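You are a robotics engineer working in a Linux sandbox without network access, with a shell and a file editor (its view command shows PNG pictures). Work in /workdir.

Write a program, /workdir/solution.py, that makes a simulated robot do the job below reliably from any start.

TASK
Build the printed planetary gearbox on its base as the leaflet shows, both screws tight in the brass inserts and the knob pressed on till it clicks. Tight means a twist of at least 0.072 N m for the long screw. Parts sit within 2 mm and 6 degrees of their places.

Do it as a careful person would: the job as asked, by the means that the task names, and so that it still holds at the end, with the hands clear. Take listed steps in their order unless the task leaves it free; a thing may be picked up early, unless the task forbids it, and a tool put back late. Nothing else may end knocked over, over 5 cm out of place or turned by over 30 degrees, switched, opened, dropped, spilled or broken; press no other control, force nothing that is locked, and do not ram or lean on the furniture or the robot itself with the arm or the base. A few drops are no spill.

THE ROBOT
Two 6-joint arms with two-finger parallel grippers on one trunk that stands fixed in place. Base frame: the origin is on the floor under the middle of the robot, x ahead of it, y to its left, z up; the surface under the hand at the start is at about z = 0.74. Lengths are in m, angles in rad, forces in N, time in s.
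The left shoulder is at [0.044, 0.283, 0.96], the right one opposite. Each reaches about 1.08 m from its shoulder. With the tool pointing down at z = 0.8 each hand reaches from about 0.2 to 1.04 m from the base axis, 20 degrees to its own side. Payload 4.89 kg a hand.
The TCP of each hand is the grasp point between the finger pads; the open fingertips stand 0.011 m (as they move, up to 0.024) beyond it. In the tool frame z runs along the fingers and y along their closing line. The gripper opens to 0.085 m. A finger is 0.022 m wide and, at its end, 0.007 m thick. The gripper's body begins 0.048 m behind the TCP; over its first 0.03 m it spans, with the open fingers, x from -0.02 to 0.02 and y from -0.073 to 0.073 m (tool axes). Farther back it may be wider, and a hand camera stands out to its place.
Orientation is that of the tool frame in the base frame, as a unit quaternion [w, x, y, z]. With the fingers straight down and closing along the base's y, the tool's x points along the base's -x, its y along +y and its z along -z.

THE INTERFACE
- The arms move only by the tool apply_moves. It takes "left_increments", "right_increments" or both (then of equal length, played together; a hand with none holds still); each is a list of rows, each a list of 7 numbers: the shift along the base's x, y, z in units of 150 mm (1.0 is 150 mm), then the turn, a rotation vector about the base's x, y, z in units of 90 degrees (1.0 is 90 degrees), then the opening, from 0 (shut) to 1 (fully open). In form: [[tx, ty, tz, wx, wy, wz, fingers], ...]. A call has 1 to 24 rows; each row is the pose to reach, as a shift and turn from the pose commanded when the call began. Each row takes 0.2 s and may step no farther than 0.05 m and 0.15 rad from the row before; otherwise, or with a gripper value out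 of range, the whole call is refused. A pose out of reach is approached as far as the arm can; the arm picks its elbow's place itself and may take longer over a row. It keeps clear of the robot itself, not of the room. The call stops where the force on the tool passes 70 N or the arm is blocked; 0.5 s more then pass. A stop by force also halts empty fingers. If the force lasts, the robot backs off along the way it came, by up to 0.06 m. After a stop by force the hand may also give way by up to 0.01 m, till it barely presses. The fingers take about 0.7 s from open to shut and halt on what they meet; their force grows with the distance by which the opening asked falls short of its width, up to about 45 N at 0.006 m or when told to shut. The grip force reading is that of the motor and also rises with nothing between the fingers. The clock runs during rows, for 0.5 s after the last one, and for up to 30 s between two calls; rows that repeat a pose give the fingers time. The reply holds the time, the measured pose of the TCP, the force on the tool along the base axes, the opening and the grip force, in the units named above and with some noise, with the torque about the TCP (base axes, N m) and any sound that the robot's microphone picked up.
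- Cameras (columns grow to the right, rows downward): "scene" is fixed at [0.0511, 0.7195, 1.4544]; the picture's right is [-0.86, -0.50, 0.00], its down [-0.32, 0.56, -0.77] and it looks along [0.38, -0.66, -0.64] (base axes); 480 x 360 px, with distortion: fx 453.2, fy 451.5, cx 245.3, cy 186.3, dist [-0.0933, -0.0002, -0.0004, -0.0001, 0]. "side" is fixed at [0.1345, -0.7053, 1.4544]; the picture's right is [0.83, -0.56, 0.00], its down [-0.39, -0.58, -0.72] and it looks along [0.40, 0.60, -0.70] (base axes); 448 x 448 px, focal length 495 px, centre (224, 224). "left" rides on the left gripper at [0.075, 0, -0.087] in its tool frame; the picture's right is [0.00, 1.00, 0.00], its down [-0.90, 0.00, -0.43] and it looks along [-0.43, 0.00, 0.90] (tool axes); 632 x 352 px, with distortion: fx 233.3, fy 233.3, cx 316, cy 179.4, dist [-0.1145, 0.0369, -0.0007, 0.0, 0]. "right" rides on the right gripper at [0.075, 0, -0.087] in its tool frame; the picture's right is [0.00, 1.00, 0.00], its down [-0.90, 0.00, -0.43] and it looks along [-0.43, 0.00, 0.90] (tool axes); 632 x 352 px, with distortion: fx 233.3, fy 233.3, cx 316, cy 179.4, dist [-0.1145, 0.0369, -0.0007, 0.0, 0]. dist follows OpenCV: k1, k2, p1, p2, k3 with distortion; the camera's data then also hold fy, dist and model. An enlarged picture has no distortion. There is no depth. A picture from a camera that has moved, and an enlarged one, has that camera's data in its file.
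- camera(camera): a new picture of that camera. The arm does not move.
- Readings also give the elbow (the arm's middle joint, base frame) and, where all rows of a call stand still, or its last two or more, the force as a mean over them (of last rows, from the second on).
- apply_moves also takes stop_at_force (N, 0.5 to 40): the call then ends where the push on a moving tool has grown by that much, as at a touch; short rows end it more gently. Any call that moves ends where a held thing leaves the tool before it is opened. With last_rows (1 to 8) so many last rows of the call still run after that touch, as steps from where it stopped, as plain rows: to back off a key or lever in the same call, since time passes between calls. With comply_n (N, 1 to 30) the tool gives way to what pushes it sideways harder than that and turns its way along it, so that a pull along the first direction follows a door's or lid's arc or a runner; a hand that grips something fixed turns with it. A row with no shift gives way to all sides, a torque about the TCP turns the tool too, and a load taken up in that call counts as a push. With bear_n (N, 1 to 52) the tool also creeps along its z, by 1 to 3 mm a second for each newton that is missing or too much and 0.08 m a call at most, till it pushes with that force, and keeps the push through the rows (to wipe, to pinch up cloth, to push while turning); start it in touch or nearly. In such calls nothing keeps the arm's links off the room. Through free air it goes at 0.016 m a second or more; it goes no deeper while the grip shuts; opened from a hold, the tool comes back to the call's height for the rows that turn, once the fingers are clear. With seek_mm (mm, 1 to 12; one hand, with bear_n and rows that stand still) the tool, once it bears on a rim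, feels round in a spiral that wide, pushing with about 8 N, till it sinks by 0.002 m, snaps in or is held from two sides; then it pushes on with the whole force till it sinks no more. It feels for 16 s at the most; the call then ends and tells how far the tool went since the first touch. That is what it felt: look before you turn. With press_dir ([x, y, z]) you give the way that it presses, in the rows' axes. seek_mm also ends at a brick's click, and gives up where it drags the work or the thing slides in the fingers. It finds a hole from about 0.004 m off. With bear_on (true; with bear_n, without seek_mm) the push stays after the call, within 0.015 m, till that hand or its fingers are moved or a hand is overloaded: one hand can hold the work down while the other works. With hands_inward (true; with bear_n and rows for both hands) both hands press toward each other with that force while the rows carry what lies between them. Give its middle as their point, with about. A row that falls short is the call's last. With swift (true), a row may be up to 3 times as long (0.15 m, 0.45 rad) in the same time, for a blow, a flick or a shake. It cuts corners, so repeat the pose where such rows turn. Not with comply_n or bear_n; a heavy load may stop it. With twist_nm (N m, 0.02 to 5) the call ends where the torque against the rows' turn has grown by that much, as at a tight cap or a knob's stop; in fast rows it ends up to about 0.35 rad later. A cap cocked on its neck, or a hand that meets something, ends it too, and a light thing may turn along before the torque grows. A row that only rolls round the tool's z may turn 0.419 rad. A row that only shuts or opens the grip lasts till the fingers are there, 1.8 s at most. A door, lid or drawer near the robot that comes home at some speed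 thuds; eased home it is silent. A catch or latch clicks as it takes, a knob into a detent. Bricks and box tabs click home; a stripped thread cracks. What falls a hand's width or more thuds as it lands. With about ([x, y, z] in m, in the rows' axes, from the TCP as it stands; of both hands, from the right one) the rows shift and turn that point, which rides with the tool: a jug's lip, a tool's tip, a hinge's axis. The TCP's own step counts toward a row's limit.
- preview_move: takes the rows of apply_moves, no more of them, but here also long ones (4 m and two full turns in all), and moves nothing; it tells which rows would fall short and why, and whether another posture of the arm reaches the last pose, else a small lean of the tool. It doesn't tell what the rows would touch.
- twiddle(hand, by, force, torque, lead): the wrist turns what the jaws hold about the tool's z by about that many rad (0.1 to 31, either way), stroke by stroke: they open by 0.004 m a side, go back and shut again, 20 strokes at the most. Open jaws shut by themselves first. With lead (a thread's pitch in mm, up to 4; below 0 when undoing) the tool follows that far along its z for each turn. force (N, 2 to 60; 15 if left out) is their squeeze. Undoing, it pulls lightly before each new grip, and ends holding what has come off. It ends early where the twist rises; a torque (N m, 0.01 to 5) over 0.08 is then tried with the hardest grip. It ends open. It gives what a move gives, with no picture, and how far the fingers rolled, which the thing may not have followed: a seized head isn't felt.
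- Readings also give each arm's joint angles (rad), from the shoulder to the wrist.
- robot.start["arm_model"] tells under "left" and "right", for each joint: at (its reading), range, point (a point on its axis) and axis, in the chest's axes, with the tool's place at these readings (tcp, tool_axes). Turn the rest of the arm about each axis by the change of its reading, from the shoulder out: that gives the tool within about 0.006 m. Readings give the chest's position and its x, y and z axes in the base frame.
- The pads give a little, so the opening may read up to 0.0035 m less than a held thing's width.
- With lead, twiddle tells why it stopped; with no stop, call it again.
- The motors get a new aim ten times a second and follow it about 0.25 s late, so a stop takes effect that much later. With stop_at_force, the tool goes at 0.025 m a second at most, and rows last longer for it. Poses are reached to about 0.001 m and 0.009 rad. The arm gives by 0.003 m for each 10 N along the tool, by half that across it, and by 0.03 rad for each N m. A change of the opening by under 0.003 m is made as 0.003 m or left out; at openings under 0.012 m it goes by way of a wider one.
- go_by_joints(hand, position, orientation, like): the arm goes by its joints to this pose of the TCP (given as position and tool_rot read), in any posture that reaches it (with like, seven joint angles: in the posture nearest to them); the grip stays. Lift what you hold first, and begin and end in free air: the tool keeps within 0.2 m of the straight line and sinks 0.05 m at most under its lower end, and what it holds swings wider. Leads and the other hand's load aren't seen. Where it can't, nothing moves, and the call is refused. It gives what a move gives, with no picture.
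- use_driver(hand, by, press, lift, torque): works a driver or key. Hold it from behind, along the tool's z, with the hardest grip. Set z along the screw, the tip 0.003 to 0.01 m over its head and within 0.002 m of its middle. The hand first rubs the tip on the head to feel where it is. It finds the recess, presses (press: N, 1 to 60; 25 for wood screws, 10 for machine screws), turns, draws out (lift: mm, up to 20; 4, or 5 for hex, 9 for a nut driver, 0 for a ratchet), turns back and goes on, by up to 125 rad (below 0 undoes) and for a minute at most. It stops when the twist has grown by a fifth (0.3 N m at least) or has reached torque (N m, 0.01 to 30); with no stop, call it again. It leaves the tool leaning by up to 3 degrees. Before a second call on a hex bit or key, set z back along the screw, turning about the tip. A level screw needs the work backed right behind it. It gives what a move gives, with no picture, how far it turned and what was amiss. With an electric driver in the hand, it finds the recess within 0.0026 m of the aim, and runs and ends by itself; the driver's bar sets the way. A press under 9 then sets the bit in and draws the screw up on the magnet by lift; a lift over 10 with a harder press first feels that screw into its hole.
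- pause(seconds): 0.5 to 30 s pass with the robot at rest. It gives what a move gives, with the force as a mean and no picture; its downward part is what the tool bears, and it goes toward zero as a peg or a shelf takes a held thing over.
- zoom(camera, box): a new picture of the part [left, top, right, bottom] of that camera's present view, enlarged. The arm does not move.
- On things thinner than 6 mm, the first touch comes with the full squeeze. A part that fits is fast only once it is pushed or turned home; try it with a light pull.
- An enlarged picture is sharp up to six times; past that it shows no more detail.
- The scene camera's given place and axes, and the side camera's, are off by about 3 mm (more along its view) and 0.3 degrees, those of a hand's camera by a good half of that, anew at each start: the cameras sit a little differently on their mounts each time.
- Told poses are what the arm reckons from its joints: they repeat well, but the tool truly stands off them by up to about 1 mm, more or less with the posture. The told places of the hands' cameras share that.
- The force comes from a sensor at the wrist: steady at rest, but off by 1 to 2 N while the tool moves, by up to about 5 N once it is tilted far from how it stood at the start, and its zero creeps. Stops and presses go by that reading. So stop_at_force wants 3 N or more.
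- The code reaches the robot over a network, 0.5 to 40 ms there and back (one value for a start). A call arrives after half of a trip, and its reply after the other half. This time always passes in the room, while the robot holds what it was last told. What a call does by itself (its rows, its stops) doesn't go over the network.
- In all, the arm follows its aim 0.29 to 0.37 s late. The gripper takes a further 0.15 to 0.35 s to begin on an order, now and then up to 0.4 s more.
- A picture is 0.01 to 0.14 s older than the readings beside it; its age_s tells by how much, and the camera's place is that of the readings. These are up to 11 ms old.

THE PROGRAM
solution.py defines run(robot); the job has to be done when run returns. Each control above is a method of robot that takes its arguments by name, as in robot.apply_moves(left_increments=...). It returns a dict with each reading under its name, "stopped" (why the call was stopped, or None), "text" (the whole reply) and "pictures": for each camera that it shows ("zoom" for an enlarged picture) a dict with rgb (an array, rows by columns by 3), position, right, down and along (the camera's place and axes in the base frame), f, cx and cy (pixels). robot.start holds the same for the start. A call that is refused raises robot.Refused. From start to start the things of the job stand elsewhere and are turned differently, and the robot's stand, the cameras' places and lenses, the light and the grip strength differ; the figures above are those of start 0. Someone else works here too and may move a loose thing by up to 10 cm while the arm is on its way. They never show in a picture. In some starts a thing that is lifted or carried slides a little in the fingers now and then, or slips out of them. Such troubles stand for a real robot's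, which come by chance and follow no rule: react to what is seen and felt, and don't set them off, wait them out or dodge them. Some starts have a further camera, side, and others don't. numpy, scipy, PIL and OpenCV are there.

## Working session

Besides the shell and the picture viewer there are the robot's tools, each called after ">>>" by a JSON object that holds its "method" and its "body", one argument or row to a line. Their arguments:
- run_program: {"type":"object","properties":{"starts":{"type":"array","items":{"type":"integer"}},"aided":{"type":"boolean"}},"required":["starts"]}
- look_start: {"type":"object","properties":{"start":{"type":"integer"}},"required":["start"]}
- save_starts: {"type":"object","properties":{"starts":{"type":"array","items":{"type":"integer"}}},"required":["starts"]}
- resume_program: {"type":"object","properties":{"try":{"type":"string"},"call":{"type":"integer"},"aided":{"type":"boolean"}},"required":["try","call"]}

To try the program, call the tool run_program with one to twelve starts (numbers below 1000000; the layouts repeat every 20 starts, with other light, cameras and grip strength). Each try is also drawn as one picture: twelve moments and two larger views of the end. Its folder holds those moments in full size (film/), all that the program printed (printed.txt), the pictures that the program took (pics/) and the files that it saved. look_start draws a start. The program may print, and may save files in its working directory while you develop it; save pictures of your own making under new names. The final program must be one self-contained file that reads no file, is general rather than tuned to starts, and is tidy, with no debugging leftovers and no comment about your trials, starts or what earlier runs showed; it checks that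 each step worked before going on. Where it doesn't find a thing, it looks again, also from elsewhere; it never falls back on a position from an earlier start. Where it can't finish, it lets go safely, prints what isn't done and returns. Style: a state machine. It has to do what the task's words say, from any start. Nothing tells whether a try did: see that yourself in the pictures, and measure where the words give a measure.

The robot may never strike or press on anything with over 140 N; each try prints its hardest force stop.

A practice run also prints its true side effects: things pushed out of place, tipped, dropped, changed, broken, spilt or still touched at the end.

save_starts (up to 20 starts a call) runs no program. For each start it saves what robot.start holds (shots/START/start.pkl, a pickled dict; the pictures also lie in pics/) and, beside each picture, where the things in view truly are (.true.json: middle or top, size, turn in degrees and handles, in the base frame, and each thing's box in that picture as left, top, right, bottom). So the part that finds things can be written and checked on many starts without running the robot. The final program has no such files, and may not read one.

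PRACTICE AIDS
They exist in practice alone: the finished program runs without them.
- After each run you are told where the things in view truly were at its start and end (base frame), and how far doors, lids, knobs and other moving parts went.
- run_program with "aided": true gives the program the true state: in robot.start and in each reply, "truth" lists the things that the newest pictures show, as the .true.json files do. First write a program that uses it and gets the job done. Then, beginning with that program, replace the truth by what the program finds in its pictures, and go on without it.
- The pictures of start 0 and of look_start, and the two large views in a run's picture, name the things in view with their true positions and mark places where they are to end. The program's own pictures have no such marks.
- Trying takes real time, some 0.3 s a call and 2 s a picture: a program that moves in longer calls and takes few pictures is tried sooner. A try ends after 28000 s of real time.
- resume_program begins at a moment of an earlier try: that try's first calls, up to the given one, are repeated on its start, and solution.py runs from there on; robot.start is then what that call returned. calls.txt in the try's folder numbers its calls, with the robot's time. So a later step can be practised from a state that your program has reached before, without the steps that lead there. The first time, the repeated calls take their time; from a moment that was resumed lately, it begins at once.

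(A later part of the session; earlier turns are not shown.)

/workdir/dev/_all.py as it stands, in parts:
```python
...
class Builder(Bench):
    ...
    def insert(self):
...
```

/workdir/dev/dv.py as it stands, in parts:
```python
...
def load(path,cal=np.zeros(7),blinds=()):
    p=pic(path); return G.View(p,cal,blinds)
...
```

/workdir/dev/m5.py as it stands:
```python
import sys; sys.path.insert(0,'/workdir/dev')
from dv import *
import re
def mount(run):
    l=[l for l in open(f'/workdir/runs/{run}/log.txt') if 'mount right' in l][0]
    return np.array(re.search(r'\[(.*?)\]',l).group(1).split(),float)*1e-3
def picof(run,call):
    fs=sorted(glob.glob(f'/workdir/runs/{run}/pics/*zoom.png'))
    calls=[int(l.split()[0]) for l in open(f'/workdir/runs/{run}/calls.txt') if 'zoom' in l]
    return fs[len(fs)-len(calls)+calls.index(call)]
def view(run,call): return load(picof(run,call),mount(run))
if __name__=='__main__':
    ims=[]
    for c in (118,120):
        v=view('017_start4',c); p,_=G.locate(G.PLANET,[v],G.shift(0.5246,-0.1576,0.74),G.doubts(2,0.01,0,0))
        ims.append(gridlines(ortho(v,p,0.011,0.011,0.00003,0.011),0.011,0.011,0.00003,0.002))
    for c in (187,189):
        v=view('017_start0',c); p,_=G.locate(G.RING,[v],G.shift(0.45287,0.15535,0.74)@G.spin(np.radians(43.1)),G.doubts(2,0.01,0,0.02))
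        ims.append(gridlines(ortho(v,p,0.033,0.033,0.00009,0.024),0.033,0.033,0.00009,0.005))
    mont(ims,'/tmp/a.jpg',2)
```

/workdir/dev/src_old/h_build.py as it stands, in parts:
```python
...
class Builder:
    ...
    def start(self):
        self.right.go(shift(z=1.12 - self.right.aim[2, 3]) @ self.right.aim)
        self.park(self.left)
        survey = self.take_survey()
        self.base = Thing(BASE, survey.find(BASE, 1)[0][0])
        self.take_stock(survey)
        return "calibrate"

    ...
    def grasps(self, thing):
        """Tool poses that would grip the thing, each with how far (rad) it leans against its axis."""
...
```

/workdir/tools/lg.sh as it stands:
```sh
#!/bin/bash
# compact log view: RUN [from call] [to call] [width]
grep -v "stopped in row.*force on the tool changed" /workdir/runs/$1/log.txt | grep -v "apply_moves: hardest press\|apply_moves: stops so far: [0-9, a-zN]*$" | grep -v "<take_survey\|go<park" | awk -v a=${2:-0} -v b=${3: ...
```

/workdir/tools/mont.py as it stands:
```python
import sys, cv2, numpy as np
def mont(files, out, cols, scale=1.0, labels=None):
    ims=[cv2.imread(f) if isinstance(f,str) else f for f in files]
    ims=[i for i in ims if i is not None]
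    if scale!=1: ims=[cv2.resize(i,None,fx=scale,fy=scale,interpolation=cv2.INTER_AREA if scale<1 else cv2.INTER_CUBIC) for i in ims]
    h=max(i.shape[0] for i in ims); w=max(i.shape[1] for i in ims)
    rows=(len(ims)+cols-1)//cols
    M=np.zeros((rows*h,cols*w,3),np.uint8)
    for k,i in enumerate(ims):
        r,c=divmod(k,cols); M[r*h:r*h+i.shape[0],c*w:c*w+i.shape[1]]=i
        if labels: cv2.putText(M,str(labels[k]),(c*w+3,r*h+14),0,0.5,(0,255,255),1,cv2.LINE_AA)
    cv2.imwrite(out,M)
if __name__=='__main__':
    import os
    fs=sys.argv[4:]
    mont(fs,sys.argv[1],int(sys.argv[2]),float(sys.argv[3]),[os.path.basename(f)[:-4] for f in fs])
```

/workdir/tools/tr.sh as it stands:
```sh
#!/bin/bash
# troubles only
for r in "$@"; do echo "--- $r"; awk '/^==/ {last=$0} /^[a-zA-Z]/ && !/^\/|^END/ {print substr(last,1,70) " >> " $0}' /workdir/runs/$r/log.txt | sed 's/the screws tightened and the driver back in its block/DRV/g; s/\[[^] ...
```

```bash
cd /workdir; ls runs | tail -30; for r in runs/022_*; do tail -1 $r/log.txt; done; nproc; free -g | head -2; cat dev/dv.py; grep "^==" runs/022_start45/log.txt | awk 'NR%6==1' | cut -c1-120
```

```text
017_start7
017_start8
018_start0
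018_start10
018_start11
018_start2
018_start4
018_start6
018_start7
018_start8
019_start0
019_start10
019_start2
019_start20
019_start4
019_start8
020_start0
020_start2
020_start20
020_start4
020_start8
021_start11
022_start40
022_start41
022_start42
022_start43
022_start44
022_start45
022_start48
022_start51
END index 8 calls 411 real 2153 cpu 528 
END index 6 calls 376 real 1842 cpu 377 
END index 18 calls 638 real 3704 cpu 489 
END index 1 calls 676 real 5517 cpu 2464 
END index 18 calls 658 real 4034 cpu 340 
END index 19 calls 680 real 3584 cpu 220 
END index 5 calls 398 real 1653 cpu 152 
END index 6 calls 454 real 1917 cpu 326 
2
               total        used        free      shared  buff/cache   available
Mem:               3           0           3           0           0           3
"""dev helpers: load source pieces, saved pictures, overlays"""
import sys, json, glob, os, pickle, types
import numpy as np, cv2
np.set_printoptions(precision=4,suppress=True,linewidth=200)
sys.path.insert(0,'/workdir/tools')
from mont import mont
def source(): return ''.join(open(f).read() for f in sorted(glob.glob('/workdir/src/*.py')))
def module():
    m=types.ModuleType('gearbox'); sys.modules['gearbox']=m
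    open('/workdir/dev/_all.py','w').write(source()) if os.access('/workdir/dev',os.W_OK) and os.getcwd().startswith('/workdir') and 'runs' not in os.getcwd() else None
    exec(compile(source(),'/workdir/dev/_all.py','exec'),m.__dict__); return m
G=module()
calR=np.array([0.579,-1.584,0.988,-0.098,0.470,2.677,-0.245])*1e-3
calL=np.array([0.556,-1.687,1.339,-0.184,-0.639,0.894,3.38])*1e-3
def pic(path):
    d=json.load(open(path[:-4]+'.json')); d['rgb']=cv2.imread(path)[:,:,::-1].copy(); return d
def load(path,cal=np.zeros(7),blinds=()):
    p=pic(path); return G.View(p,cal,blinds)
def overlay(view,shape,place,crop=None,k=2,im=None):
    im=cv2.resize(view.rgb[:,:,::-1],None,fx=k,fy=k,interpolation=cv2.INTER_CUBIC) if im is None else im
    pts,n,px,w=view.match(shape,place,1.8)
    uv=view.project(G.carry(place,pts)); e=np.abs(((uv-px)*n).sum(1))
    al=min(1.5,max(0.6,0.15e-3*view.scale(place[:3,3])))
    for p,ok in zip(uv,(w>0.4)&(e<al)):
        cv2.circle(im,tuple((((p+.5)*k-.5)*16).astype(int)),16,(0,255,0) if ok else (255,0,255),-1,cv2.LINE_AA,4)
    if crop and len(uv):
        c=((uv.min(0)+uv.max(0))/2*k).astype(int); h=int(max((uv.max(0)-uv.min(0)).max()*k*0.62,30))
        im=cv2.resize(cv2.getRectSubPix(im,(2*h,2*h),tuple(map(float,c))),(crop,crop),interpolation=cv2.INTER_AREA)
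    elif crop: im=np.zeros((crop,crop,3),np.uint8)
    return im
def ortho(view,place,hx,hy,res,z=0):
    X,Y=np.meshgrid(np.arange(-hx,hx,res),-np.arange(-hy,hy,res))
    uv=view.project(G.carry(place,np.stack([X,Y,0*X+z],-1))).astype(np.float32)
    return cv2.remap(view.rgb,uv[...,0],uv[...,1],cv2.INTER_CUBIC)[:,:,::-1].copy()
def gridlines(im,hx,hy,res,every=0.01):
    for x in np.arange(-int(hx/every),int(hx/every)+1):
        u=int(round((x*every+hx)/res)); cv2.line(im,(u,0),(u,6),(0,255,255)); cv2.putText(im,str(int(round(x*every*1000))),(u-8,18),0,0.3,(0,255,255))
    for y in np.arange(-int(hy/every),int(hy/every)+1):
        v=int(round((hy-y*every)/res)); cv2.line(im,(0,v),(6,v),(0,255,255)); cv2.putText(im,str(int(round(y*every*1000))),(8,v+3),0,0.3,(0,255,255))
    return im
def show(T): return '[%7.2f %7.2f %7.2f] yaw %6.1f tilt %4.1f'%(*(T[:3,3]*1e3),np.degrees(G.yaw_of(T)),np.degrees(G.tilt_of(T)))
def ray(v,uv): return G.unit(v.camera[:3,:3]@np.r_[(np.array(uv)-v.centre)/v.focal,1])
def tri(obs):
    A=np.zeros((3,3)); b=np.zeros(3)
    for v,uv in obs:
        d=ray(v,uv); M=np.eye(3)-np.outer(d,d); A+=M; b+=M@v.eye
    return np.linalg.solve(A,b)
def fitdims(build,dims,groups,free=(0,1,5),reaches=(6,4,2.5,2,1.8)):
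    dims=np.array(dims,float)+0.0031; places=[p for _,p in groups]; nf=len(free); nd=len(dims)
    def mv(p,d):
        e=np.zeros(6); e[list(free)]=d*1e-3; return G.pose(p[:3,3]+e[:3],G.turn(e[3:])@p[:3,:3])
    for r in list(reaches)+[reaches[-1]]*4:
      for rep in range(2):
        sh=build(*dims); M=[]
        for (views,_),p in zip(groups,places):
            for v in views:
                eye=G.carry(G.inverse(p),v.eye)
                keep=Shape_nohide(sh).edges(eye); vis=~sh.hides(keep[:,:3],eye)&v.shows(G.carry(p,keep[:,:3]))
                pts,n,px,w=v.match(sh,p,r); M.append((v,eye,vis,n,px,w))
        def res(x):
            s=Shape_nohide(build(*x[:nd])); o=[]; k=0
            for gi,((views,_),p) in enumerate(zip(groups,places)):
                q=mv(p,x[nd+nf*gi:nd+nf*gi+nf])
                for _ in views:
                    v,eye,vis,n,px,w=M[k]; k+=1
                    e=s.edges(eye)
                    if len(e)!=len(vis): return None
                    o.append(((v.project(G.carry(q,e[vis,:3]))-px)*n).sum(1))
            return np.concatenate(o)
        x=np.r_[dims,np.zeros(nf*len(groups))]; e0=res(x); J=[]
        for i in range(len(x)):
            for h in (1e-4,-1e-4):
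                e=res(x+np.eye(len(x))[i]*h)
                if e is not None: break
            J.append((e-e0)/h)
        J=np.array(J).T; W=np.concatenate([m[5] for m in M]); d=np.zeros(len(x))
        for _ in range(4):
            w=W/(1+((e0+J@d)/(0.35*r))**2)**2
            d=-np.linalg.solve(J.T@(J*w[:,None])+0.5*np.eye(len(x)),J.T@(e0*w))
        x=x+d; dims=x[:nd]; places=[mv(p,x[nd+nf*i:nd+nf*i+nf]) for i,p in enumerate(places)]
    return dims,places
def Shape_nohide(sh):
    s=G.Shape(); s.lines=sh.lines; s.sides=sh.sides; return s
== survey [the bearing in the base] call 0 t=0 real 0 cpu 0
== press [the bearing in the base] call 59 t=132 real 459 cpu 82
== release [the output carrier] call 81 t=179 real 510 cpu 83
== release [planet 1 of stage 1] call 99 t=211 real 551 cpu 88
== release [planet 2 of stage 1] call 118 t=242 real 590 cpu 92
== release [planet 3 of stage 1] call 137 t=276 real 641 cpu 96
== release [dowel 1] call 157 t=310 real 685 cpu 97
== release [dowel 2] call 175 t=340 real 724 cpu 99
== release [the lower ring] call 195 t=380 real 788 cpu 100
== recover [the middle carrier] call 213 t=407 real 833 cpu 103
== recover [the middle carrier] call 223 t=419 real 868 cpu 104
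== insert [the middle carrier] call 248 t=491 real 1007 cpu 136
== insert [the middle carrier] call 258 t=502 real 1055 cpu 138
== carry [the middle carrier] call 280 t=572 real 1180 cpu 168
== carry [planet 1 of stage 2] call 301 t=608 real 1260 cpu 172
== carry [planet 2 of stage 2] call 321 t=641 real 1322 cpu 176
== recover [planet 3 of stage 2] call 343 t=677 real 1414 cpu 181
== search [planet 3 of stage 2] call 354 t=703 real 1449 cpu 182
== carry [planet 3 of stage 2] call 376 t=741 real 1522 cpu 186
== carry [the upper ring] call 398 t=779 real 1603 cpu 189
== carry [the sun gear] call 418 t=815 real 1701 cpu 190
== carry [the cover] call 438 t=848 real 1771 cpu 191
== carry [the bearing in the cover] call 460 t=884 real 1828 cpu 193
== choose [the bearing in the cover] call 488 t=941 real 2089 cpu 195
== release [the bearing in the cover] call 511 t=991 real 2259 cpu 205
== insert [screw 1] call 531 t=1022 real 2365 cpu 207
== insert [screw 2] call 552 t=1062 real 2477 cpu 209
== steady [the screws tightened and the driver back in its block] call 571 t=1100 real 2568 cpu 210
== release [the screws tightened and the driver back in its block] call 606 t=1220 real 3416 cpu 215
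== pick [the knob] call 617 t=1238 real 3434 cpu 215
== pick [the knob] call 631 t=1259 real 3462 cpu 217
== pick [the knob] call 648 t=1288 real 3499 cpu 218
== pick [the knob] call 663 t=1316 real 3536 cpu 219
== report [the knob] call 680 t=1354 real 3584 cpu 220
```

View /workdir/start0/pics/000_scene.png

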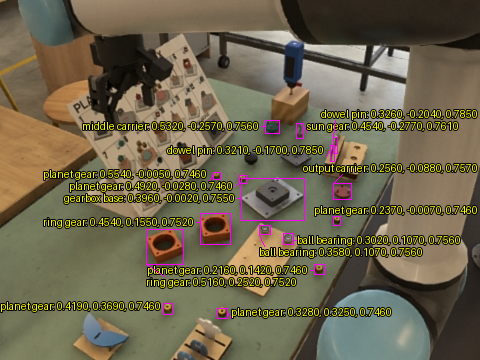

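```bash
cd /workdir; tools/tr.sh 022_start40 022_start41 022_start42 022_start43 022_start44 022_start45 022_start48 022_start51 | cut -c1-110
```

```text
--- 022_start40
== insert call 210 t=392 >> the middle carrier: it met something on the way down
== insert call 215 t=396 >> the middle carrier: it met something on the way down
== insert call 220 t=401 >> the middle carrier: it met something on the way down
== pick call 280 t=614 >> the middle carrier: the fingers met something
== set_down call 297 t=683 >> the middle carrier: the hand did not get to its place
== search call 305 t=708 >> the middle carrier: the hand did not get to its place
== search call 332 t=812 >> the middle carrier: the hand did not get to its place
== search call 358 t=913 >> the middle carrier: the hand did not get to its place
== search call 384 t=1013 >> the middle carrier: the hand did not get to its place
== report call 411 t=1114 >> Not done: the middle carrier; planet 1 of stage 2; planet 2 of stage 2; planet 3 
--- 022_start41
== pick call 42 t=104 >> the bearing in the base: it is not where it was
== carry call 127 t=267 >> planet 2 of stage 1: it slipped out of the fingers
== check call 214 t=423 >> dowel 2: it does not sit in its place
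== pick call 257 t=518 >> dowel 2: it is not where it was
== pick call 291 t=621 >> dowel 2: the fingers met something
== pick call 298 t=664 >> dowel 2: the fingers met something
== pick call 308 t=706 >> dowel 2: the fingers met something
== pick call 315 t=740 >> dowel 2: the fingers met something
== pick call 322 t=775 >> dowel 2: it is not where it was
== pick call 362 t=884 >> dowel 2: the fingers met something
== pick call 369 t=928 >> dowel 2: it is not where it was
== report call 376 t=965 >> Not done: dowel 2; the lower ring; the middle carrier; planet 1 of stage 2; planet
--- 022_start42
== pick call 42 t=102 >> the bearing in the base: it slipped out of the fingers
== insert call 248 t=447 >> the middle carrier: it met something on the way down
== insert call 253 t=452 >> the middle carrier: it met something on the way down
== insert call 258 t=457 >> the middle carrier: it met something on the way down
== insert call 539 t=1282 >> screw 1: it does not go in
== insert call 581 t=1385 >> screw 2: it does not go in
== pick call 6 >> DRV: it is not where it was
== search call >> DRV: the hand did not get to its place
== search call >> DRV: the hand did not get to its place
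== search call >> DRV: the hand did not get to its place
== search call >> DRV: the hand did not get to its place
== search call >> DRV: the hand did not get to its place
== search call >> DRV: the hand did not get to its place
== search call >> DRV: the hand did not get to its place
== search call >> DRV: the hand did not get to its place
== report call >> Not done: DRV; the knob
--- 022_start43
== pick call 42 t=104 >> the bearing in the base: it is not where it was
== pick call 77 t=177 >> the output carrier: it is not where it was
== search call 147 t=435 >> the output carrier: it is not to be seen
== search call 231 t=915 >> the output carrier: it is not to be seen
== search call 279 t=1164 >> the output carrier: it is not to be seen
== search call 363 t=1642 >> the output carrier: it is not to be seen
== search call 411 t=1891 >> the output carrier: it is not to be seen
== search call 495 t=2368 >> the output carrier: it is not to be seen
== search call 543 t=2610 >> the output carrier: it is not to be seen
== search call 627 t=3051 >> the output carrier: it is not to be seen
== report call 676 t=3290 >> Not done: the output carrier; planet 1 of stage 1; planet 2 of stage 1; planet 3 
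--- 022_start44
== carry call 92 t=185 >> planet 1 of stage 1: it slipped out of the fingers
== check call 403 t=751 >> the bearing in the cover: it does not sit in its place
== drive call  >> DRV: it is not clear how it sits in the fingers
== steady call >> DRV: the hand did not get to its place
== steady call >> DRV: the hand did not get to its place
== steady call >> DRV: the hand did not get to its place
== drive call  >> DRV: it slipped out of the fingers
== pick call 6 >> DRV: it is not where it was
== choose call >> DRV: no hand reaches it
== choose call >> DRV: no hand reaches it
== choose call >> DRV: no hand reaches it
== report call >> Not done: DRV; the knob
--- 022_start45
== insert call 212 t=404 >> the middle carrier: it met something on the way down
== insert call 217 t=410 >> the middle carrier: it met something on the way down
== insert call 222 t=415 >> the middle carrier: it met something on the way down
== insert call 248 t=491 >> the middle carrier: it met something on the way down
== insert call 253 t=497 >> the middle carrier: it met something on the way down
== insert call 258 t=502 >> the middle carrier: it met something on the way down
== pick call 333 t=661 >> planet 3 of stage 2: it is not clear how it sits in the fingers
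== carry call 344 t=680 >> planet 3 of stage 2: it is not clear how it sits in the fingers
== carry call 347 t=688 >> planet 3 of stage 2: it is not clear how it sits in the fingers
== insert call 374 t=737 >> planet 3 of stage 2: it met something on the way down
== check call 480 t=928 >> the bearing in the cover: it does not sit in its place
== pick call 610 t=1226 >> the knob: the fingers met something
== pick call 617 t=1238 >> the knob: the fingers met something
== pick call 624 t=1248 >> the knob: the fingers met something
== pick call 631 t=1259 >> the knob: the fingers met something
== pick call 641 t=1276 >> the knob: the fingers met something
== pick call 648 t=1288 >> the knob: the fingers met something
== pick call 655 t=1302 >> the knob: the fingers met something
== pick call 663 t=1316 >> the knob: the fingers met something
== pick call 671 t=1332 >> the knob: the fingers met something
== report call 680 t=1354 >> Not done: the knob
--- 022_start48
== insert call 54 t=121 >> the bearing in the base: it does not go in
== insert call 71 t=172 >> the bearing in the base: it does not go in
== insert call 87 t=221 >> the bearing in the base: it does not go in
== pick call 163 t=403 >> planet 1 of stage 1: the fingers did not close on it
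== insert call 286 t=621 >> dowel 1: it does not go in
== insert call 303 t=661 >> dowel 1: it does not go in
== insert call 318 t=698 >> dowel 1: it does not go in
== insert call 334 t=736 >> dowel 1: it does not go in
== insert call 350 t=774 >> dowel 1: it does not go in
== insert call 364 t=809 >> dowel 1: it does not go in
== carry call 380 t=851 >> dowel 1: the gearbox is not where it was
== recover call 383 t=853 >> dowel 1: the gearbox is not to be seen
== recover call 388 t=860 >> dowel 1: the gearbox is not to be seen
== report call 398 t=901 >> Not done: dowel 1; dowel 2; the lower ring; the middle carrier; planet 1 of stage 
--- 022_start51
== insert call 177 t=322 >> dowel 2: it met something on the way down
== insert call 182 t=328 >> dowel 2: it does not go in
== check call 210 t=404 >> dowel 2: it does not sit in its place
== pick call 286 t=598 >> dowel 2: the fingers did not close on it
== pick call 324 t=688 >> dowel 2: it is not where it was
== search call 329 t=706 >> dowel 2: the hand did not get to its place
== pick call 384 t=838 >> dowel 2: the fingers did not close on it
== search call 394 t=867 >> dowel 2: the hand did not get to its place
== pick call 449 t=1002 >> dowel 2: it is not where it was
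== report call 454 t=1020 >> Not done: dowel 2; the lower ring; the middle carrier; planet 1 of stage 2; plane
```

```bash
cd /workdir; python3 -c "
import pickle,numpy as np
np.set_printoptions(precision=4,suppress=True,linewidth=200)
s=pickle.load(open('shots/0/start.pkl','rb'))
for h in ('left','right'):
    print(h)
    for k,v in s['arm_model'][h].items(): print('  ',k,np.array(v) if not isinstance(v,str) else v)
print([k for k in s])
"; python3 -c "
import pickle
g=pickle.load(open('/workdir/dev/grasps.pkl','rb')); print(type(g),len(g)); print(g[0] if isinstance(g,list) else list(g)[:5])"; ls dev tools
```

```text
left
   at [0.1162 0.1063 0.     1.705  1.8132 1.5708 0.1157]
   range [[-2.9671  2.9671]
 [-1.6581  1.9548]
 [ 0.      0.    ]
 [ 0.0349  2.8623]
 [-1.1519  4.7648]
 [-2.9671  2.9671]
 [-3.0543  3.0543]]
   point [[0.06   0.42   0.    ]
 [0.044  0.2829 0.    ]
 [0.044  0.2829 0.    ]
 [0.104  0.4078 0.4226]
 [0.4821 0.3637 0.3292]
 [0.4674 0.2375 0.3292]
 [0.5669 0.2259 0.2294]]
   axis [[ 0.      0.     -1.    ]
 [ 0.116   0.9933  0.    ]
 [ 0.      0.      0.    ]
 [ 0.116   0.9933  0.    ]
 [-0.116  -0.9933  0.    ]
 [ 0.9933 -0.116   0.0017]
 [-0.0017  0.0002  1.    ]]
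   slides [False False False False False False False]
   tcp [0.5672 0.2259 0.0873]
   tool_axes [[-1.      0.0005 -0.0017]
 [ 0.0005  1.     -0.0002]
 [ 0.0017 -0.0002 -1.    ]]
right
   at [-0.0703  0.3721  0.      1.4233  1.7954  1.571  -0.0702]
   range [[-2.9671  2.9671]
 [-1.6581  1.9548]
 [ 0.      0.    ]
 [ 0.0349  2.8623]
 [-1.1519  4.7648]
 [-2.9671  2.9671]
 [-3.0543  3.0543]]
   point [[ 0.06   -0.42    0.    ]
 [ 0.0697 -0.2823  0.    ]
 [ 0.0697 -0.2823  0.    ]
 [ 0.2147 -0.4239  0.3959]
 [ 0.5959 -0.4507  0.3085]
 [ 0.6048 -0.324   0.3085]
 [ 0.7045 -0.3311  0.2085]]
   axis [[ 0.      0.      1.    ]
 [ 0.0702  0.9975  0.    ]
 [ 0.      0.      0.    ]
 [ 0.0702  0.9975  0.    ]
 [-0.0702 -0.9975  0.    ]
 [-0.9975  0.0702  0.0001]
 [-0.0001 -0.0002 -1.    ]]
   slides [False False False False False False False]
   tcp [ 0.7045 -0.3311  0.0665]
   tool_axes [[-1.      0.0002  0.0001]
 [ 0.0002  1.     -0.0002]
 [-0.0001 -0.0002 -1.    ]]
['stopped', 'text', 't', 'left_position', 'left_tool_rot', 'left_force', 'left_torque', 'left_width', 'left_finger_force', 'left_joint angles', 'left_elbow', 'right_position', 'right_tool_rot', 'right_force', 'right_torque', 'right_width', 'right_finger_force', 'right_joint angles', 'right_elbow', 'chest position', 'chest axes', 'pictures', 'arm_model']
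<class 'list'> 149
('017_start0', 39, 'bearing', '/workdir/runs/017_start0/pics/049_zoom.png', array([ 5.84889586e-04, -1.34055939e-03,  1.36377959e-04,  9.80913202e-05,
        4.37805660e-04,  4.64291092e-04,  2.37229739e-03]), array([[-0.96673952, -0.25575718, -0.00172478,  0.3016    ],
       [-0.25575318,  0.96673952, -0.00224042,  0.1074    ],
       [ 0.00224042, -0.00172478, -0.999996  ,  0.8546    ],
       [ 0.        ,  0.        ,  0.        ,  1.        ]]), 0.022, array([[-9.66743534e-01, -2.55744482e-01,  1.30387761e-03,
         7.78377786e-05],
       [-2.55745426e-01,  9.66699974e-01, -9.24320027e-03,
        -7.52773139e-05],
       [ 1.10343901e-03, -9.26926482e-03, -9.99956431e-01,
         2.66056978e-02],
       [ 0.00000000e+00,  0.00000000e+00,  0.00000000e+00,
         1.00000000e+00]]))
dev:
__pycache__
_all.py
ba0.py
col0.py
dv.py
exp19.py
exp21.py
fake.py
grasps.pkl
lib0.py
m1.py
m2.py
m3.py
m4.py
m5.py
m6.py
src_old
t_cal.py
t_cal2.py
t_survey.py
truth.py
vis0.py
wrap.py

tools:
__pycache__
last.sh
lg.sh
mont.py
p.py
tr.sh
```

```bash
cd /workdir; tools/lg.sh 022_start45 606 680 170 | grep -v "measure_part\|check" | head -70; grep -n "driver\|block" runs/022_start45/log.txt | head -3; tools/lg.sh 022_start42 258 266 170;  grep -n "driver\|block" runs/022_start42/log.txt | head -2; ls runs/022_start45 | grep -v state
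```

```text
 go<insert #606 r [503.70 -350.60 939.50] yaw 65.3 tilt 1.0 err 0.8 0.6 5.6 F 0.7 0.2 -2.1 w 42.0 STOP
== release [DRV] call 606 t=1220
 set_fingers<let_go #607 r [502.90 -351.20 939.80] yaw 65.3 tilt 1.0 err 0.0 0.0 0.3 F 0.7 -0.1 -0.4 w 47.1 
 go<rise #608 r [503.20 -351.30 969.40] yaw 65.3 tilt 1.0 err 0.3 -0.1 -0.1 F -0.0 -0.3 -0.2 w 47.7 
 go<rise #609 r [503.30 -351.20 999.50] yaw 65.3 tilt 1.0 err 0.4 0.0 0.0 F -0.3 -0.3 -0.1 w 47.1 
== choose [the knob] call 610 t=1226
 plan right [548.87 -200.07 774.23] yaw 15.0 tilt 0.0 part [548.87 -200.07 740.39] yaw 0.0 tilt 0.0
== pick [the knob] call 610 t=1226
 #615 apply_moves: the right forearm leant on something, up to 27 N
 go<pick #615 r [550.20 -199.60 790.30] yaw 14.6 tilt 0.3 err 1.9 0.1 2.7 F 0.6 -0.4 -0.5 w 42.3 
 #616 apply_moves: the right forearm leant on something, up to 79 N | | stopped in row 4 (right hand): the arm was blocked (forearm on something outside); the commanded p
 go<pick #616 r [552.50 -198.50 801.70] yaw 14.7 tilt 1.1 err 2.3 1.1 28.6 F 0.2 -0.2 -0.3 w 42.3 STOP
the knob: the fingers met something
== recover [the knob] call 616 t=1236
 go<recover #617 r [551.70 -198.70 842.10] yaw 14.7 tilt 1.1 err -0.1 0.1 0.4 F 0.1 -0.2 -0.1 w 42.3 
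== choose [the knob] call 617 t=1238
 plan right [548.33 -199.75 773.10] yaw 45.0 tilt 0.0 part [548.33 -199.75 739.26] yaw 0.0 tilt 0.0
== pick [the knob] call 617 t=1238
 #622 apply_moves: the right forearm leant on something, up to 22 N | 
 go<pick #622 r [549.00 -199.70 790.10] yaw 44.9 tilt 0.4 err 0.6 0.2 2.3 F 0.6 -0.3 -0.2 w 42.3 
 #623 apply_moves: the right forearm leant on something, up to 78 N | | stopped in row 4 (right hand): the arm was blocked (forearm on something outside); the commanded p
 go<pick #623 r [551.30 -198.80 802.00] yaw 44.9 tilt 1.1 err 2.3 0.9 28.7 F 0.0 -0.1 -0.3 w 42.3 STOP
the knob: the fingers met something
== recover [the knob] call 623 t=1246
 go<recover #624 r [550.30 -198.80 841.90] yaw 44.9 tilt 1.1 err -0.3 0.1 -0.1 F 0.0 -0.2 0.1 w 42.3 
== choose [the knob] call 624 t=1248
 plan right [548.37 -199.91 773.29] yaw -15.0 tilt 0.0 part [548.37 -199.91 739.45] yaw 0.0 tilt 0.0
== pick [the knob] call 624 t=1248
 #629 apply_moves: the right forearm leant on something, up to 28 N | 
 go<pick #629 r [549.20 -199.30 790.30] yaw -14.8 tilt 0.5 err 1.1 0.5 2.1 F 0.4 -0.4 -0.2 w 42.3 
 #630 apply_moves: the right forearm leant on something, up to 77 N | | stopped in row 4 (right hand): the arm was blocked (forearm on something outside); the commanded p
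 go<pick #630 r [551.10 -198.90 803.00] yaw -14.8 tilt 1.2 err 1.9 0.4 29.4 F -0.2 -0.6 -0.3 w 42.3 STOP
the knob: the fingers met something
== recover [the knob] call 630 t=1257
 go<recover #631 r [550.70 -198.80 842.80] yaw -14.8 tilt 1.2 err 0.4 0.2 -0.2 F 0.0 -0.3 0.1 w 42.3 
== choose [the knob] call 631 t=1259
 plan right [548.07 -199.83 773.60] yaw 75.0 tilt 0.0 part [548.07 -199.83 739.76] yaw 0.0 tilt 0.0
== pick [the knob] call 631 t=1259
 #636 apply_moves: the right forearm leant on something, up to 23 N | 
 go<pick #636 r [549.50 -199.30 790.10] yaw 74.8 tilt 0.4 err 1.1 0.6 1.8 F 0.8 -0.2 0.2 w 42.3 
 #637 apply_moves: the right forearm leant on something, up to 33 N | 
 settle<pick #637 r [549.40 -199.80 790.00] yaw 74.8 tilt 0.4 err 0.7 -0.1 1.2 F 0.3 -0.5 0.2 w 42.3 
 #638 apply_moves: the right forearm leant on something, up to 43 N | 
 settle<pick #638 r [549.20 -199.30 789.90] yaw 74.8 tilt 0.5 err 1.3 0.4 2.2 F 0.3 -0.6 0.1 w 42.3 
 #639 apply_moves: the right forearm leant on something, up to 56 N | 
 settle<pick #639 r [548.50 -200.00 789.70] yaw 74.8 tilt 0.6 err 1.3 0.1 3.1 F 0.1 -0.5 0.2 w 42.3 
 #640 apply_moves: the right forearm leant on something, up to 82 N | | stopped in row 3 (right hand): the arm was blocked (forearm on something outside); the commanded p
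 go<pick #640 r [551.20 -199.50 802.50] yaw 75.3 tilt 1.1 err 4.0 0.6 28.7 F -0.1 -0.7 0.1 w 42.3 STOP
the knob: the fingers met something
== recover [the knob] call 640 t=1273
 go<recover #641 r [550.60 -199.50 842.60] yaw 75.3 tilt 1.1 err 0.2 0.1 0.1 F 0.1 -0.6 0.1 w 42.3 
== choose [the knob] call 641 t=1276
 plan right [548.44 -199.89 773.76] yaw -45.0 tilt 0.0 part [548.44 -199.89 739.93] yaw 0.0 tilt 0.0
== pick [the knob] call 641 t=1276
 #646 apply_moves: the right forearm leant on something, up to 30 N | 
 go<pick #646 r [548.90 -199.20 790.70] yaw -45.0 tilt 0.3 err 0.8 0.6 2.4 F 0.4 -0.2 -0.3 w 42.3 
 #647 apply_moves: the right forearm leant on something, up to 81 N | | stopped in row 4 (right hand): the arm was blocked (forearm on something outside); the commanded p
 go<pick #647 r [552.40 -198.30 802.50] yaw -45.0 tilt 1.0 err 3.5 0.9 28.8 F 0.2 -0.5 0.0 w 42.3 STOP
the knob: the fingers met something
== recover [the knob] call 647 t=1286
 go<recover #648 r [552.20 -198.40 842.60] yaw -45.0 tilt 1.0 err 0.5 0.1 0.1 F -0.5 -0.3 -0.0 w 42.3 
== choose [the knob] call 648 t=1288
 plan right [548.08 -199.81 773.72] yaw 105.0 tilt 0.0 part [548.08 -199.81 739.89] yaw 0.0 tilt 0.0
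== pick [the knob] call 648 t=1288
 #653 apply_moves: the right forearm leant on something, up to 27 N | 
 go<pick #653 r [549.30 -199.30 790.50] yaw 105.2 tilt 0.4 err 0.8 0.5 2.3 F 0.7 -0.3 -0.1 w 42.3 
 #654 apply_moves: the right forearm leant on something, up to 80 N | | stopped in row 4 (right hand): the arm was blocked (forearm on something outside); the commanded p
 go<pick #654 r [551.60 -198.20 801.60] yaw 105.2 tilt 1.1 err 2.3 1.1 27.9 F 0.2 -0.5 0.0 w 42.3 STOP
the knob: the fingers met something
== recover [the knob] call 654 t=1299
19:    block [ 502.88 -352.56  741.74] yaw   66.1 tilt  0.0
36:    driver [ 501.69 -352.45  740.97] yaw   65.7 tilt  0.0
673:== choose [the screws tightened and the driver back in its block] call 560 t=1082 real 2547 cpu 209
 measure_stack #258 [433.43 -63.01 740.02] yaw 91.7 tilt 0.0 share 0.63 moved 0.21 -0.05 0.00
== insert [the middle carrier] call 258 t=457
 go<insert #259 r [449.70 -80.70 865.00] yaw -47.9 tilt 1.1 err 15.7 -17.1 31.8 F 0.2 -0.4 -0.1 w 39.6 STOP
the middle carrier: it met something on the way down
== recover [the middle carrier] call 259 t=459
 go<rise #260 r [449.80 -80.80 865.00] yaw -47.9 tilt 1.1 err 0.1 -0.1 0.0 F 0.2 -0.5 0.1 w 39.6 
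== set_down [the middle carrier] call 260 t=460
 #262 apply_moves: the right forearm leant on something, up to 81 N | | stopped in row 13 (right hand): the arm was blocked (forearm on something outside); the commanded 
 go<set_down #262 r [567.00 -217.20 797.70] yaw 30.5 tilt 1.6 err 4.3 5.4 22.5 F 0.2 -0.2 -0.5 w 39.6 STOP
 set_fingers<let_go #263 r [567.10 -217.10 797.70] yaw 30.5 tilt 1.5 err 0.1 0.1 0.0 F 0.4 -0.3 -0.4 w 45.3 
 go<rise #264 r [567.00 -216.90 827.70] yaw 30.5 tilt 1.5 err 0.0 0.3 0.0 F 0.0 -0.2 -0.3 w 45.3 
== search [the middle carrier] call 264 t=472
19:    block [ 501.46 -394.42  742.33] yaw   96.3 tilt  0.0
36:    driver [ 500.19 -393.12  739.67] yaw    6.5 tilt  0.0
calls.txt
film
film.png
fits0.jpg
fits1.jpg
fits2.jpg
fits3.jpg
fits4.jpg
fits5.jpg
fits6.jpg
fits7.jpg
fits8.jpg
log.txt
pics
printed.txt
room42.pkl
solution.py
survey42.pkl
```

```bash
cd /workdir; for r in 40 41 42 44 45 48 51; do echo "-- $r"; awk '/^==/ {st=$0} /measure_grasp|measure_part/ && st ~ /dowel/ {print substr(st,4,16), $0}' runs/022_start$r/log.txt | sed 's/  */ /g' | cut -c1-130 | head -14; done
```

```text
-- 40
pick [dowel 1] c measure_part #142 [ 319.85 -169.32 745.71] yaw -80.9 tilt 0.0 share 0.77 moved 2.10 -0.81 1.45
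pick [dowel 1] c measure_grasp #147 [ 320.15 -169.23 820.12] yaw -80.9 tilt 0.5 share 0.78 moved 0.55 0.46 -0.59
carry [dowel 1] measure_grasp #149 [ 394.15 21.84 814.40] yaw -79.6 tilt 0.4 share 0.53 moved -0.39 -0.60 -0.22
carry [dowel 1] measure_grasp #149 [ 413.31 15.57 815.32] yaw -79.6 tilt 13.5 share 0.25 moved -0.45 0.10 -0.17
carry [dowel 1] measure_grasp #149 [ 414.23 15.26 819.05] yaw -79.6 tilt 16.2 share 0.30 moved -0.01 -0.02 -0.12
carry [dowel 1] measure_grasp #149 [ 406.52 18.19 830.42] yaw -79.6 tilt 18.6 share 0.18 moved 0.27 0.05 0.45
pick [dowel 2] c measure_part #164 [ 325.44 -203.73 745.90] yaw -80.9 tilt 0.0 share 0.70 moved 2.13 -0.66 1.64
pick [dowel 2] c measure_grasp #169 [ 324.88 -203.28 820.87] yaw -80.9 tilt 0.6 share 0.74 moved -0.56 0.38 0.37
carry [dowel 2] measure_grasp #171 [ 422.38 -35.45 815.13] yaw -64.7 tilt 0.1 share 0.83 moved 0.46 0.06 -0.04
-- 41
pick [dowel 1] c measure_part #176 [ 328.02 -223.37 748.34] yaw -88.2 tilt 0.1 share 0.57 moved 0.57 -0.87 -0.27
pick [dowel 1] c measure_grasp #183 [ 326.65 -223.53 821.96] yaw -88.2 tilt 0.7 share 0.63 moved -0.93 0.31 -0.67
pick [dowel 1] c measure_grasp #183 [ 341.86 -219.32 836.50] yaw -88.0 tilt 20.7 share 0.39 moved 0.04 0.22 -0.29
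pick [dowel 1] c measure_grasp #183 [ 353.94 -216.02 817.28] yaw -88.1 tilt 18.4 share 0.67 moved 0.07 -0.11 0.33
pick [dowel 1] c measure_grasp #183 [ 352.07 -216.10 840.59] yaw -88.1 tilt 25.2 share 0.41 moved -0.07 0.32 -0.23
carry [dowel 1] measure_grasp #185 [ 381.08 -42.75 814.70] yaw -90.0 tilt 0.4 share 0.67 moved 0.29 0.26 -0.46
pick [dowel 2] c measure_part #198 [ 327.91 -258.32 748.55] yaw -88.2 tilt 0.0 share 0.57 moved -0.66 -0.84 -0.07
pick [dowel 2] c measure_grasp #203 [ 326.76 -257.74 824.20] yaw -88.2 tilt 0.7 share 0.55 moved -0.73 0.31 0.15
pick [dowel 2] c measure_grasp #203 [ 354.68 -257.26 820.01] yaw -88.1 tilt 16.3 share 0.58 moved 0.25 -0.08 0.45
pick [dowel 2] c measure_grasp #203 [ 354.88 -257.17 823.40] yaw -88.1 tilt 18.3 share 0.65 moved -0.04 0.00 0.07
pick [dowel 2] c measure_grasp #203 [ 350.60 -257.11 829.66] yaw -88.2 tilt 20.8 share 0.42 moved 0.22 0.23 0.44
carry [dowel 2] measure_grasp #205 [ 426.01 -88.23 811.84] yaw -74.9 tilt 0.5 share 0.70 moved 0.18 -0.13 1.07
pick [dowel 2] c measure_part #261 [ 412.69 -42.22 767.51] yaw 69.2 tilt 100.0 share 0.26 moved -1.26 1.48 2.12
pick [dowel 2] c measure_part #295 [ 414.14 -41.25 770.70] yaw 69.7 tilt 102.3 share 0.35 moved -0.33 2.12 6.27
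-- 42
pick [dowel 1] c measure_part #175 [ 386.52 -170.82 746.42] yaw -89.7 tilt 0.1 share 0.80 moved 0.86 1.44 -2.59
pick [dowel 1] c measure_grasp #181 [ 385.60 -170.50 820.94] yaw -89.7 tilt 0.4 share 0.68 moved -0.38 -0.08 0.02
carry [dowel 1] measure_grasp #183 [ 423.43 -38.40 815.00] yaw -88.2 tilt 0.8 share 0.67 moved 0.14 0.08 -0.25
pick [dowel 2] c measure_part #194 [ 386.56 -206.06 747.14] yaw -89.7 tilt 0.3 share 0.61 moved 0.71 1.20 -1.87
pick [dowel 2] c measure_grasp #201 [ 385.69 -205.93 820.53] yaw -89.7 tilt 0.5 share 0.69 moved -0.65 -0.05 -1.11
carry [dowel 2] measure_grasp #203 [ 470.84 -80.31 815.04] yaw -73.3 tilt 0.7 share 0.81 moved 0.80 0.32 -0.19
-- 44
pick [dowel 1] c measure_part #188 [ 360.08 -249.73 746.64] yaw -90.1 tilt 0.1 share 0.77 moved 0.68 0.86 -0.45
pick [dowel 1] c measure_grasp #194 [ 359.30 -249.70 821.08] yaw -90.1 tilt 0.4 share 0.84 moved -0.47 0.34 -0.37
carry [dowel 1] measure_grasp #196 [ 409.15 -81.18 815.04] yaw -90.1 tilt 0.4 share 0.72 moved 0.15 -0.37 -0.24
pick [dowel 2] c measure_part #207 [ 360.11 -284.68 746.08] yaw -90.1 tilt 0.1 share 0.82 moved 0.80 0.90 -1.01
pick [dowel 2] c measure_grasp #212 [ 359.29 -283.96 821.26] yaw -90.1 tilt 0.4 share 0.59 moved -0.50 0.22 0.07
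pick [dowel 2] c measure_grasp #212 [ 380.45 -278.63 828.44] yaw -90.1 tilt 18.4 share 0.40 moved -0.06 0.12 -0.05
pick [dowel 2] c measure_grasp #212 [ 380.94 -278.57 824.02] yaw -90.1 tilt 15.9 share 0.51 moved -0.09 0.03 0.28
pick [dowel 2] c measure_grasp #212 [ 385.95 -277.31 823.65] yaw -90.2 tilt 20.8 share 0.35 moved 0.13 0.04 0.27
carry [dowel 2] measure_grasp #214 [ 441.30 -135.81 814.79] yaw -90.1 tilt 0.1 share 0.79 moved -0.03 0.17 -0.27
-- 45
pick [dowel 1] c measure_part #145 [ 432.78 -114.36 745.81] yaw -91.6 tilt 0.0 share 0.81 moved -1.34 0.09 -0.56
pick [dowel 1] c measure_grasp #150 [ 431.99 -114.50 820.83] yaw -91.6 tilt 0.3 share 0.89 moved -0.24 0.25 0.52
carry [dowel 1] measure_grasp #152 [ 444.35 27.96 814.33] yaw -89.2 tilt 0.3 share 0.80 moved -0.03 -0.12 -0.31
pick [dowel 2] c measure_part #165 [ 431.88 -149.32 745.80] yaw -91.6 tilt 0.0 share 0.68 moved -1.26 0.12 -0.57
pick [dowel 2] c measure_grasp #170 [ 431.82 -149.40 820.52] yaw -91.6 tilt 0.5 share 0.88 moved -0.53 -0.00 0.01
carry [dowel 2] measure_grasp #172 [ 490.28 -16.68 815.24] yaw -73.9 tilt 0.2 share 0.68 moved -0.08 0.26 0.22
-- 48
pick [dowel 1] c measure_part #275 [ 434.05 -174.04 746.26] yaw -93.8 tilt 0.1 share 0.72 moved -0.43 -0.97 1.95
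pick [dowel 1] c measure_grasp #283 [ 433.42 -174.06 821.18] yaw -93.8 tilt 0.2 share 0.54 moved -0.25 -0.42 -0.29
pick [dowel 1] c measure_grasp #283 [ 454.43 -169.28 815.02] yaw -93.9 tilt 11.1 share 0.52 moved -0.72 0.10 -0.76
pick [dowel 1] c measure_grasp #283 [ 436.77 -173.13 813.20] yaw -93.8 tilt 4.2 share 0.64 moved 0.37 -0.06 -0.44
pick [dowel 1] c measure_grasp #283 [ 434.22 -173.73 819.21] yaw -93.8 tilt 2.2 share 0.64 moved 0.16 -0.18 -0.29
carry [dowel 1] measure_grasp #285 [ 438.62 18.70 816.41] yaw -91.2 tilt 0.3 share 0.67 moved -0.11 0.38 0.28
carry [dowel 1] measure_grasp #302 [ 437.82 18.76 816.04] yaw -91.2 tilt 1.2 share 0.68 moved -1.20 -0.24 0.44
carry [dowel 1] measure_grasp #317 [ 437.56 18.33 816.15] yaw -91.2 tilt 1.3 share 0.68 moved -1.31 -0.14 0.35
carry [dowel 1] measure_grasp #333 [ 437.30 18.42 817.56] yaw -91.2 tilt 1.5 share 0.70 moved -1.44 -0.49 0.96
carry [dowel 1] measure_grasp #349 [ 437.71 18.52 817.03] yaw -91.2 tilt 1.2 share 0.74 moved -0.98 -0.42 0.78
carry [dowel 1] measure_grasp #363 [ 438.33 18.34 816.98] yaw -91.2 tilt 1.0 share 0.78 moved -1.15 -0.10 0.16
carry [dowel 1] measure_grasp #382 [ 439.26 19.81 817.84] yaw -91.3 tilt 0.4 share 0.43 moved 0.51 0.34 0.25
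carry [dowel 1] measure_grasp #382 [ 462.63 25.43 829.51] yaw -91.4 tilt 24.7 share 0.20 moved -0.23 0.15 0.24
carry [dowel 1] measure_grasp #382 [ 460.75 24.57 835.10] yaw -91.3 tilt 27.4 share 0.30 moved 0.22 -0.14 0.37
-- 51
pick [dowel 1] c measure_part #147 [ 362.18 -175.39 746.25] yaw -87.8 tilt 0.1 share 0.75 moved -2.40 -0.18 2.02
pick [dowel 1] c measure_grasp #153 [ 361.58 -176.08 821.85] yaw -87.8 tilt 0.1 share 0.74 moved -0.06 -0.49 0.29
carry [dowel 1] measure_grasp #155 [ 385.70 -47.91 814.79] yaw -91.4 tilt 0.2 share 0.68 moved -0.10 0.08 0.05
pick [dowel 2] c measure_part #168 [ 363.93 -210.51 744.40] yaw -87.8 tilt 0.4 share 0.52 moved -2.00 -0.33 0.17
pick [dowel 2] c measure_grasp #174 [ 363.85 -211.19 819.83] yaw -87.8 tilt 0.4 share 0.57 moved 0.31 -0.51 -0.08
pick [dowel 2] c measure_grasp #174 [ 384.90 -221.36 827.68] yaw -88.2 tilt 20.6 share 0.76 moved 0.25 0.55 -0.38
pick [dowel 2] c measure_grasp #174 [ 379.43 -219.26 826.48] yaw -87.8 tilt 16.2 share 0.20 moved 0.03 -0.14 0.05
pick [dowel 2] c measure_grasp #174 [ 381.70 -220.25 832.73] yaw -88.0 tilt 18.4 share 0.34 moved 0.11 0.07 -0.47
carry [dowel 2] measure_grasp #176 [ 434.59 -87.51 810.95] yaw -76.8 tilt 0.3 share 0.70 moved -0.02 0.02 0.67
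carry [dowel 2] measure_grasp #181 [ 433.71 -86.92 810.30] yaw -76.8 tilt 0.5 share 0.29 moved 0.12 0.49 0.15
carry [dowel 2] measure_grasp #181 [ 431.24 -87.02 808.64] yaw -76.7 tilt 6.6 share 0.33 moved -0.04 -0.27 -0.46
carry [dowel 2] measure_grasp #181 [ 422.79 -83.84 806.66] yaw -76.9 tilt 2.6 share 0.44 moved 0.03 0.44 -0.43
carry [dowel 2] measure_grasp #181 [ 421.48 -83.51 807.31] yaw -76.9 tilt 4.9 share 0.46 moved -0.04 0.39 -0.53
carry [dowel 2] measure_grasp #196 [ 433.43 -87.56 810.85] yaw -76.9 tilt 0.7 share 0.53 moved -0.20 0.17 -0.18
```

```bash
cd /workdir; cat > /tmp/a.py <<'E'
import sys; sys.path.insert(0,'/workdir/dev')
from m5 import *
ims=[]
for run,c in (('022_start40',147),('022_start40',149),('022_start41',203),('022_start48',285),('022_start48',317),('022_start51',174),('022_start42',536),('022_start42',538)):
    im=cv2.imread(picof(run,c)); im=im[:,216:416]; ims.append(cv2.resize(im,None,fx=2,fy=2,interpolation=cv2.INTER_CUBIC))
mont(ims,'/workdir/v/a.jpg',4)
E
python3 /tmp/a.py
```

```text
(no output)
```

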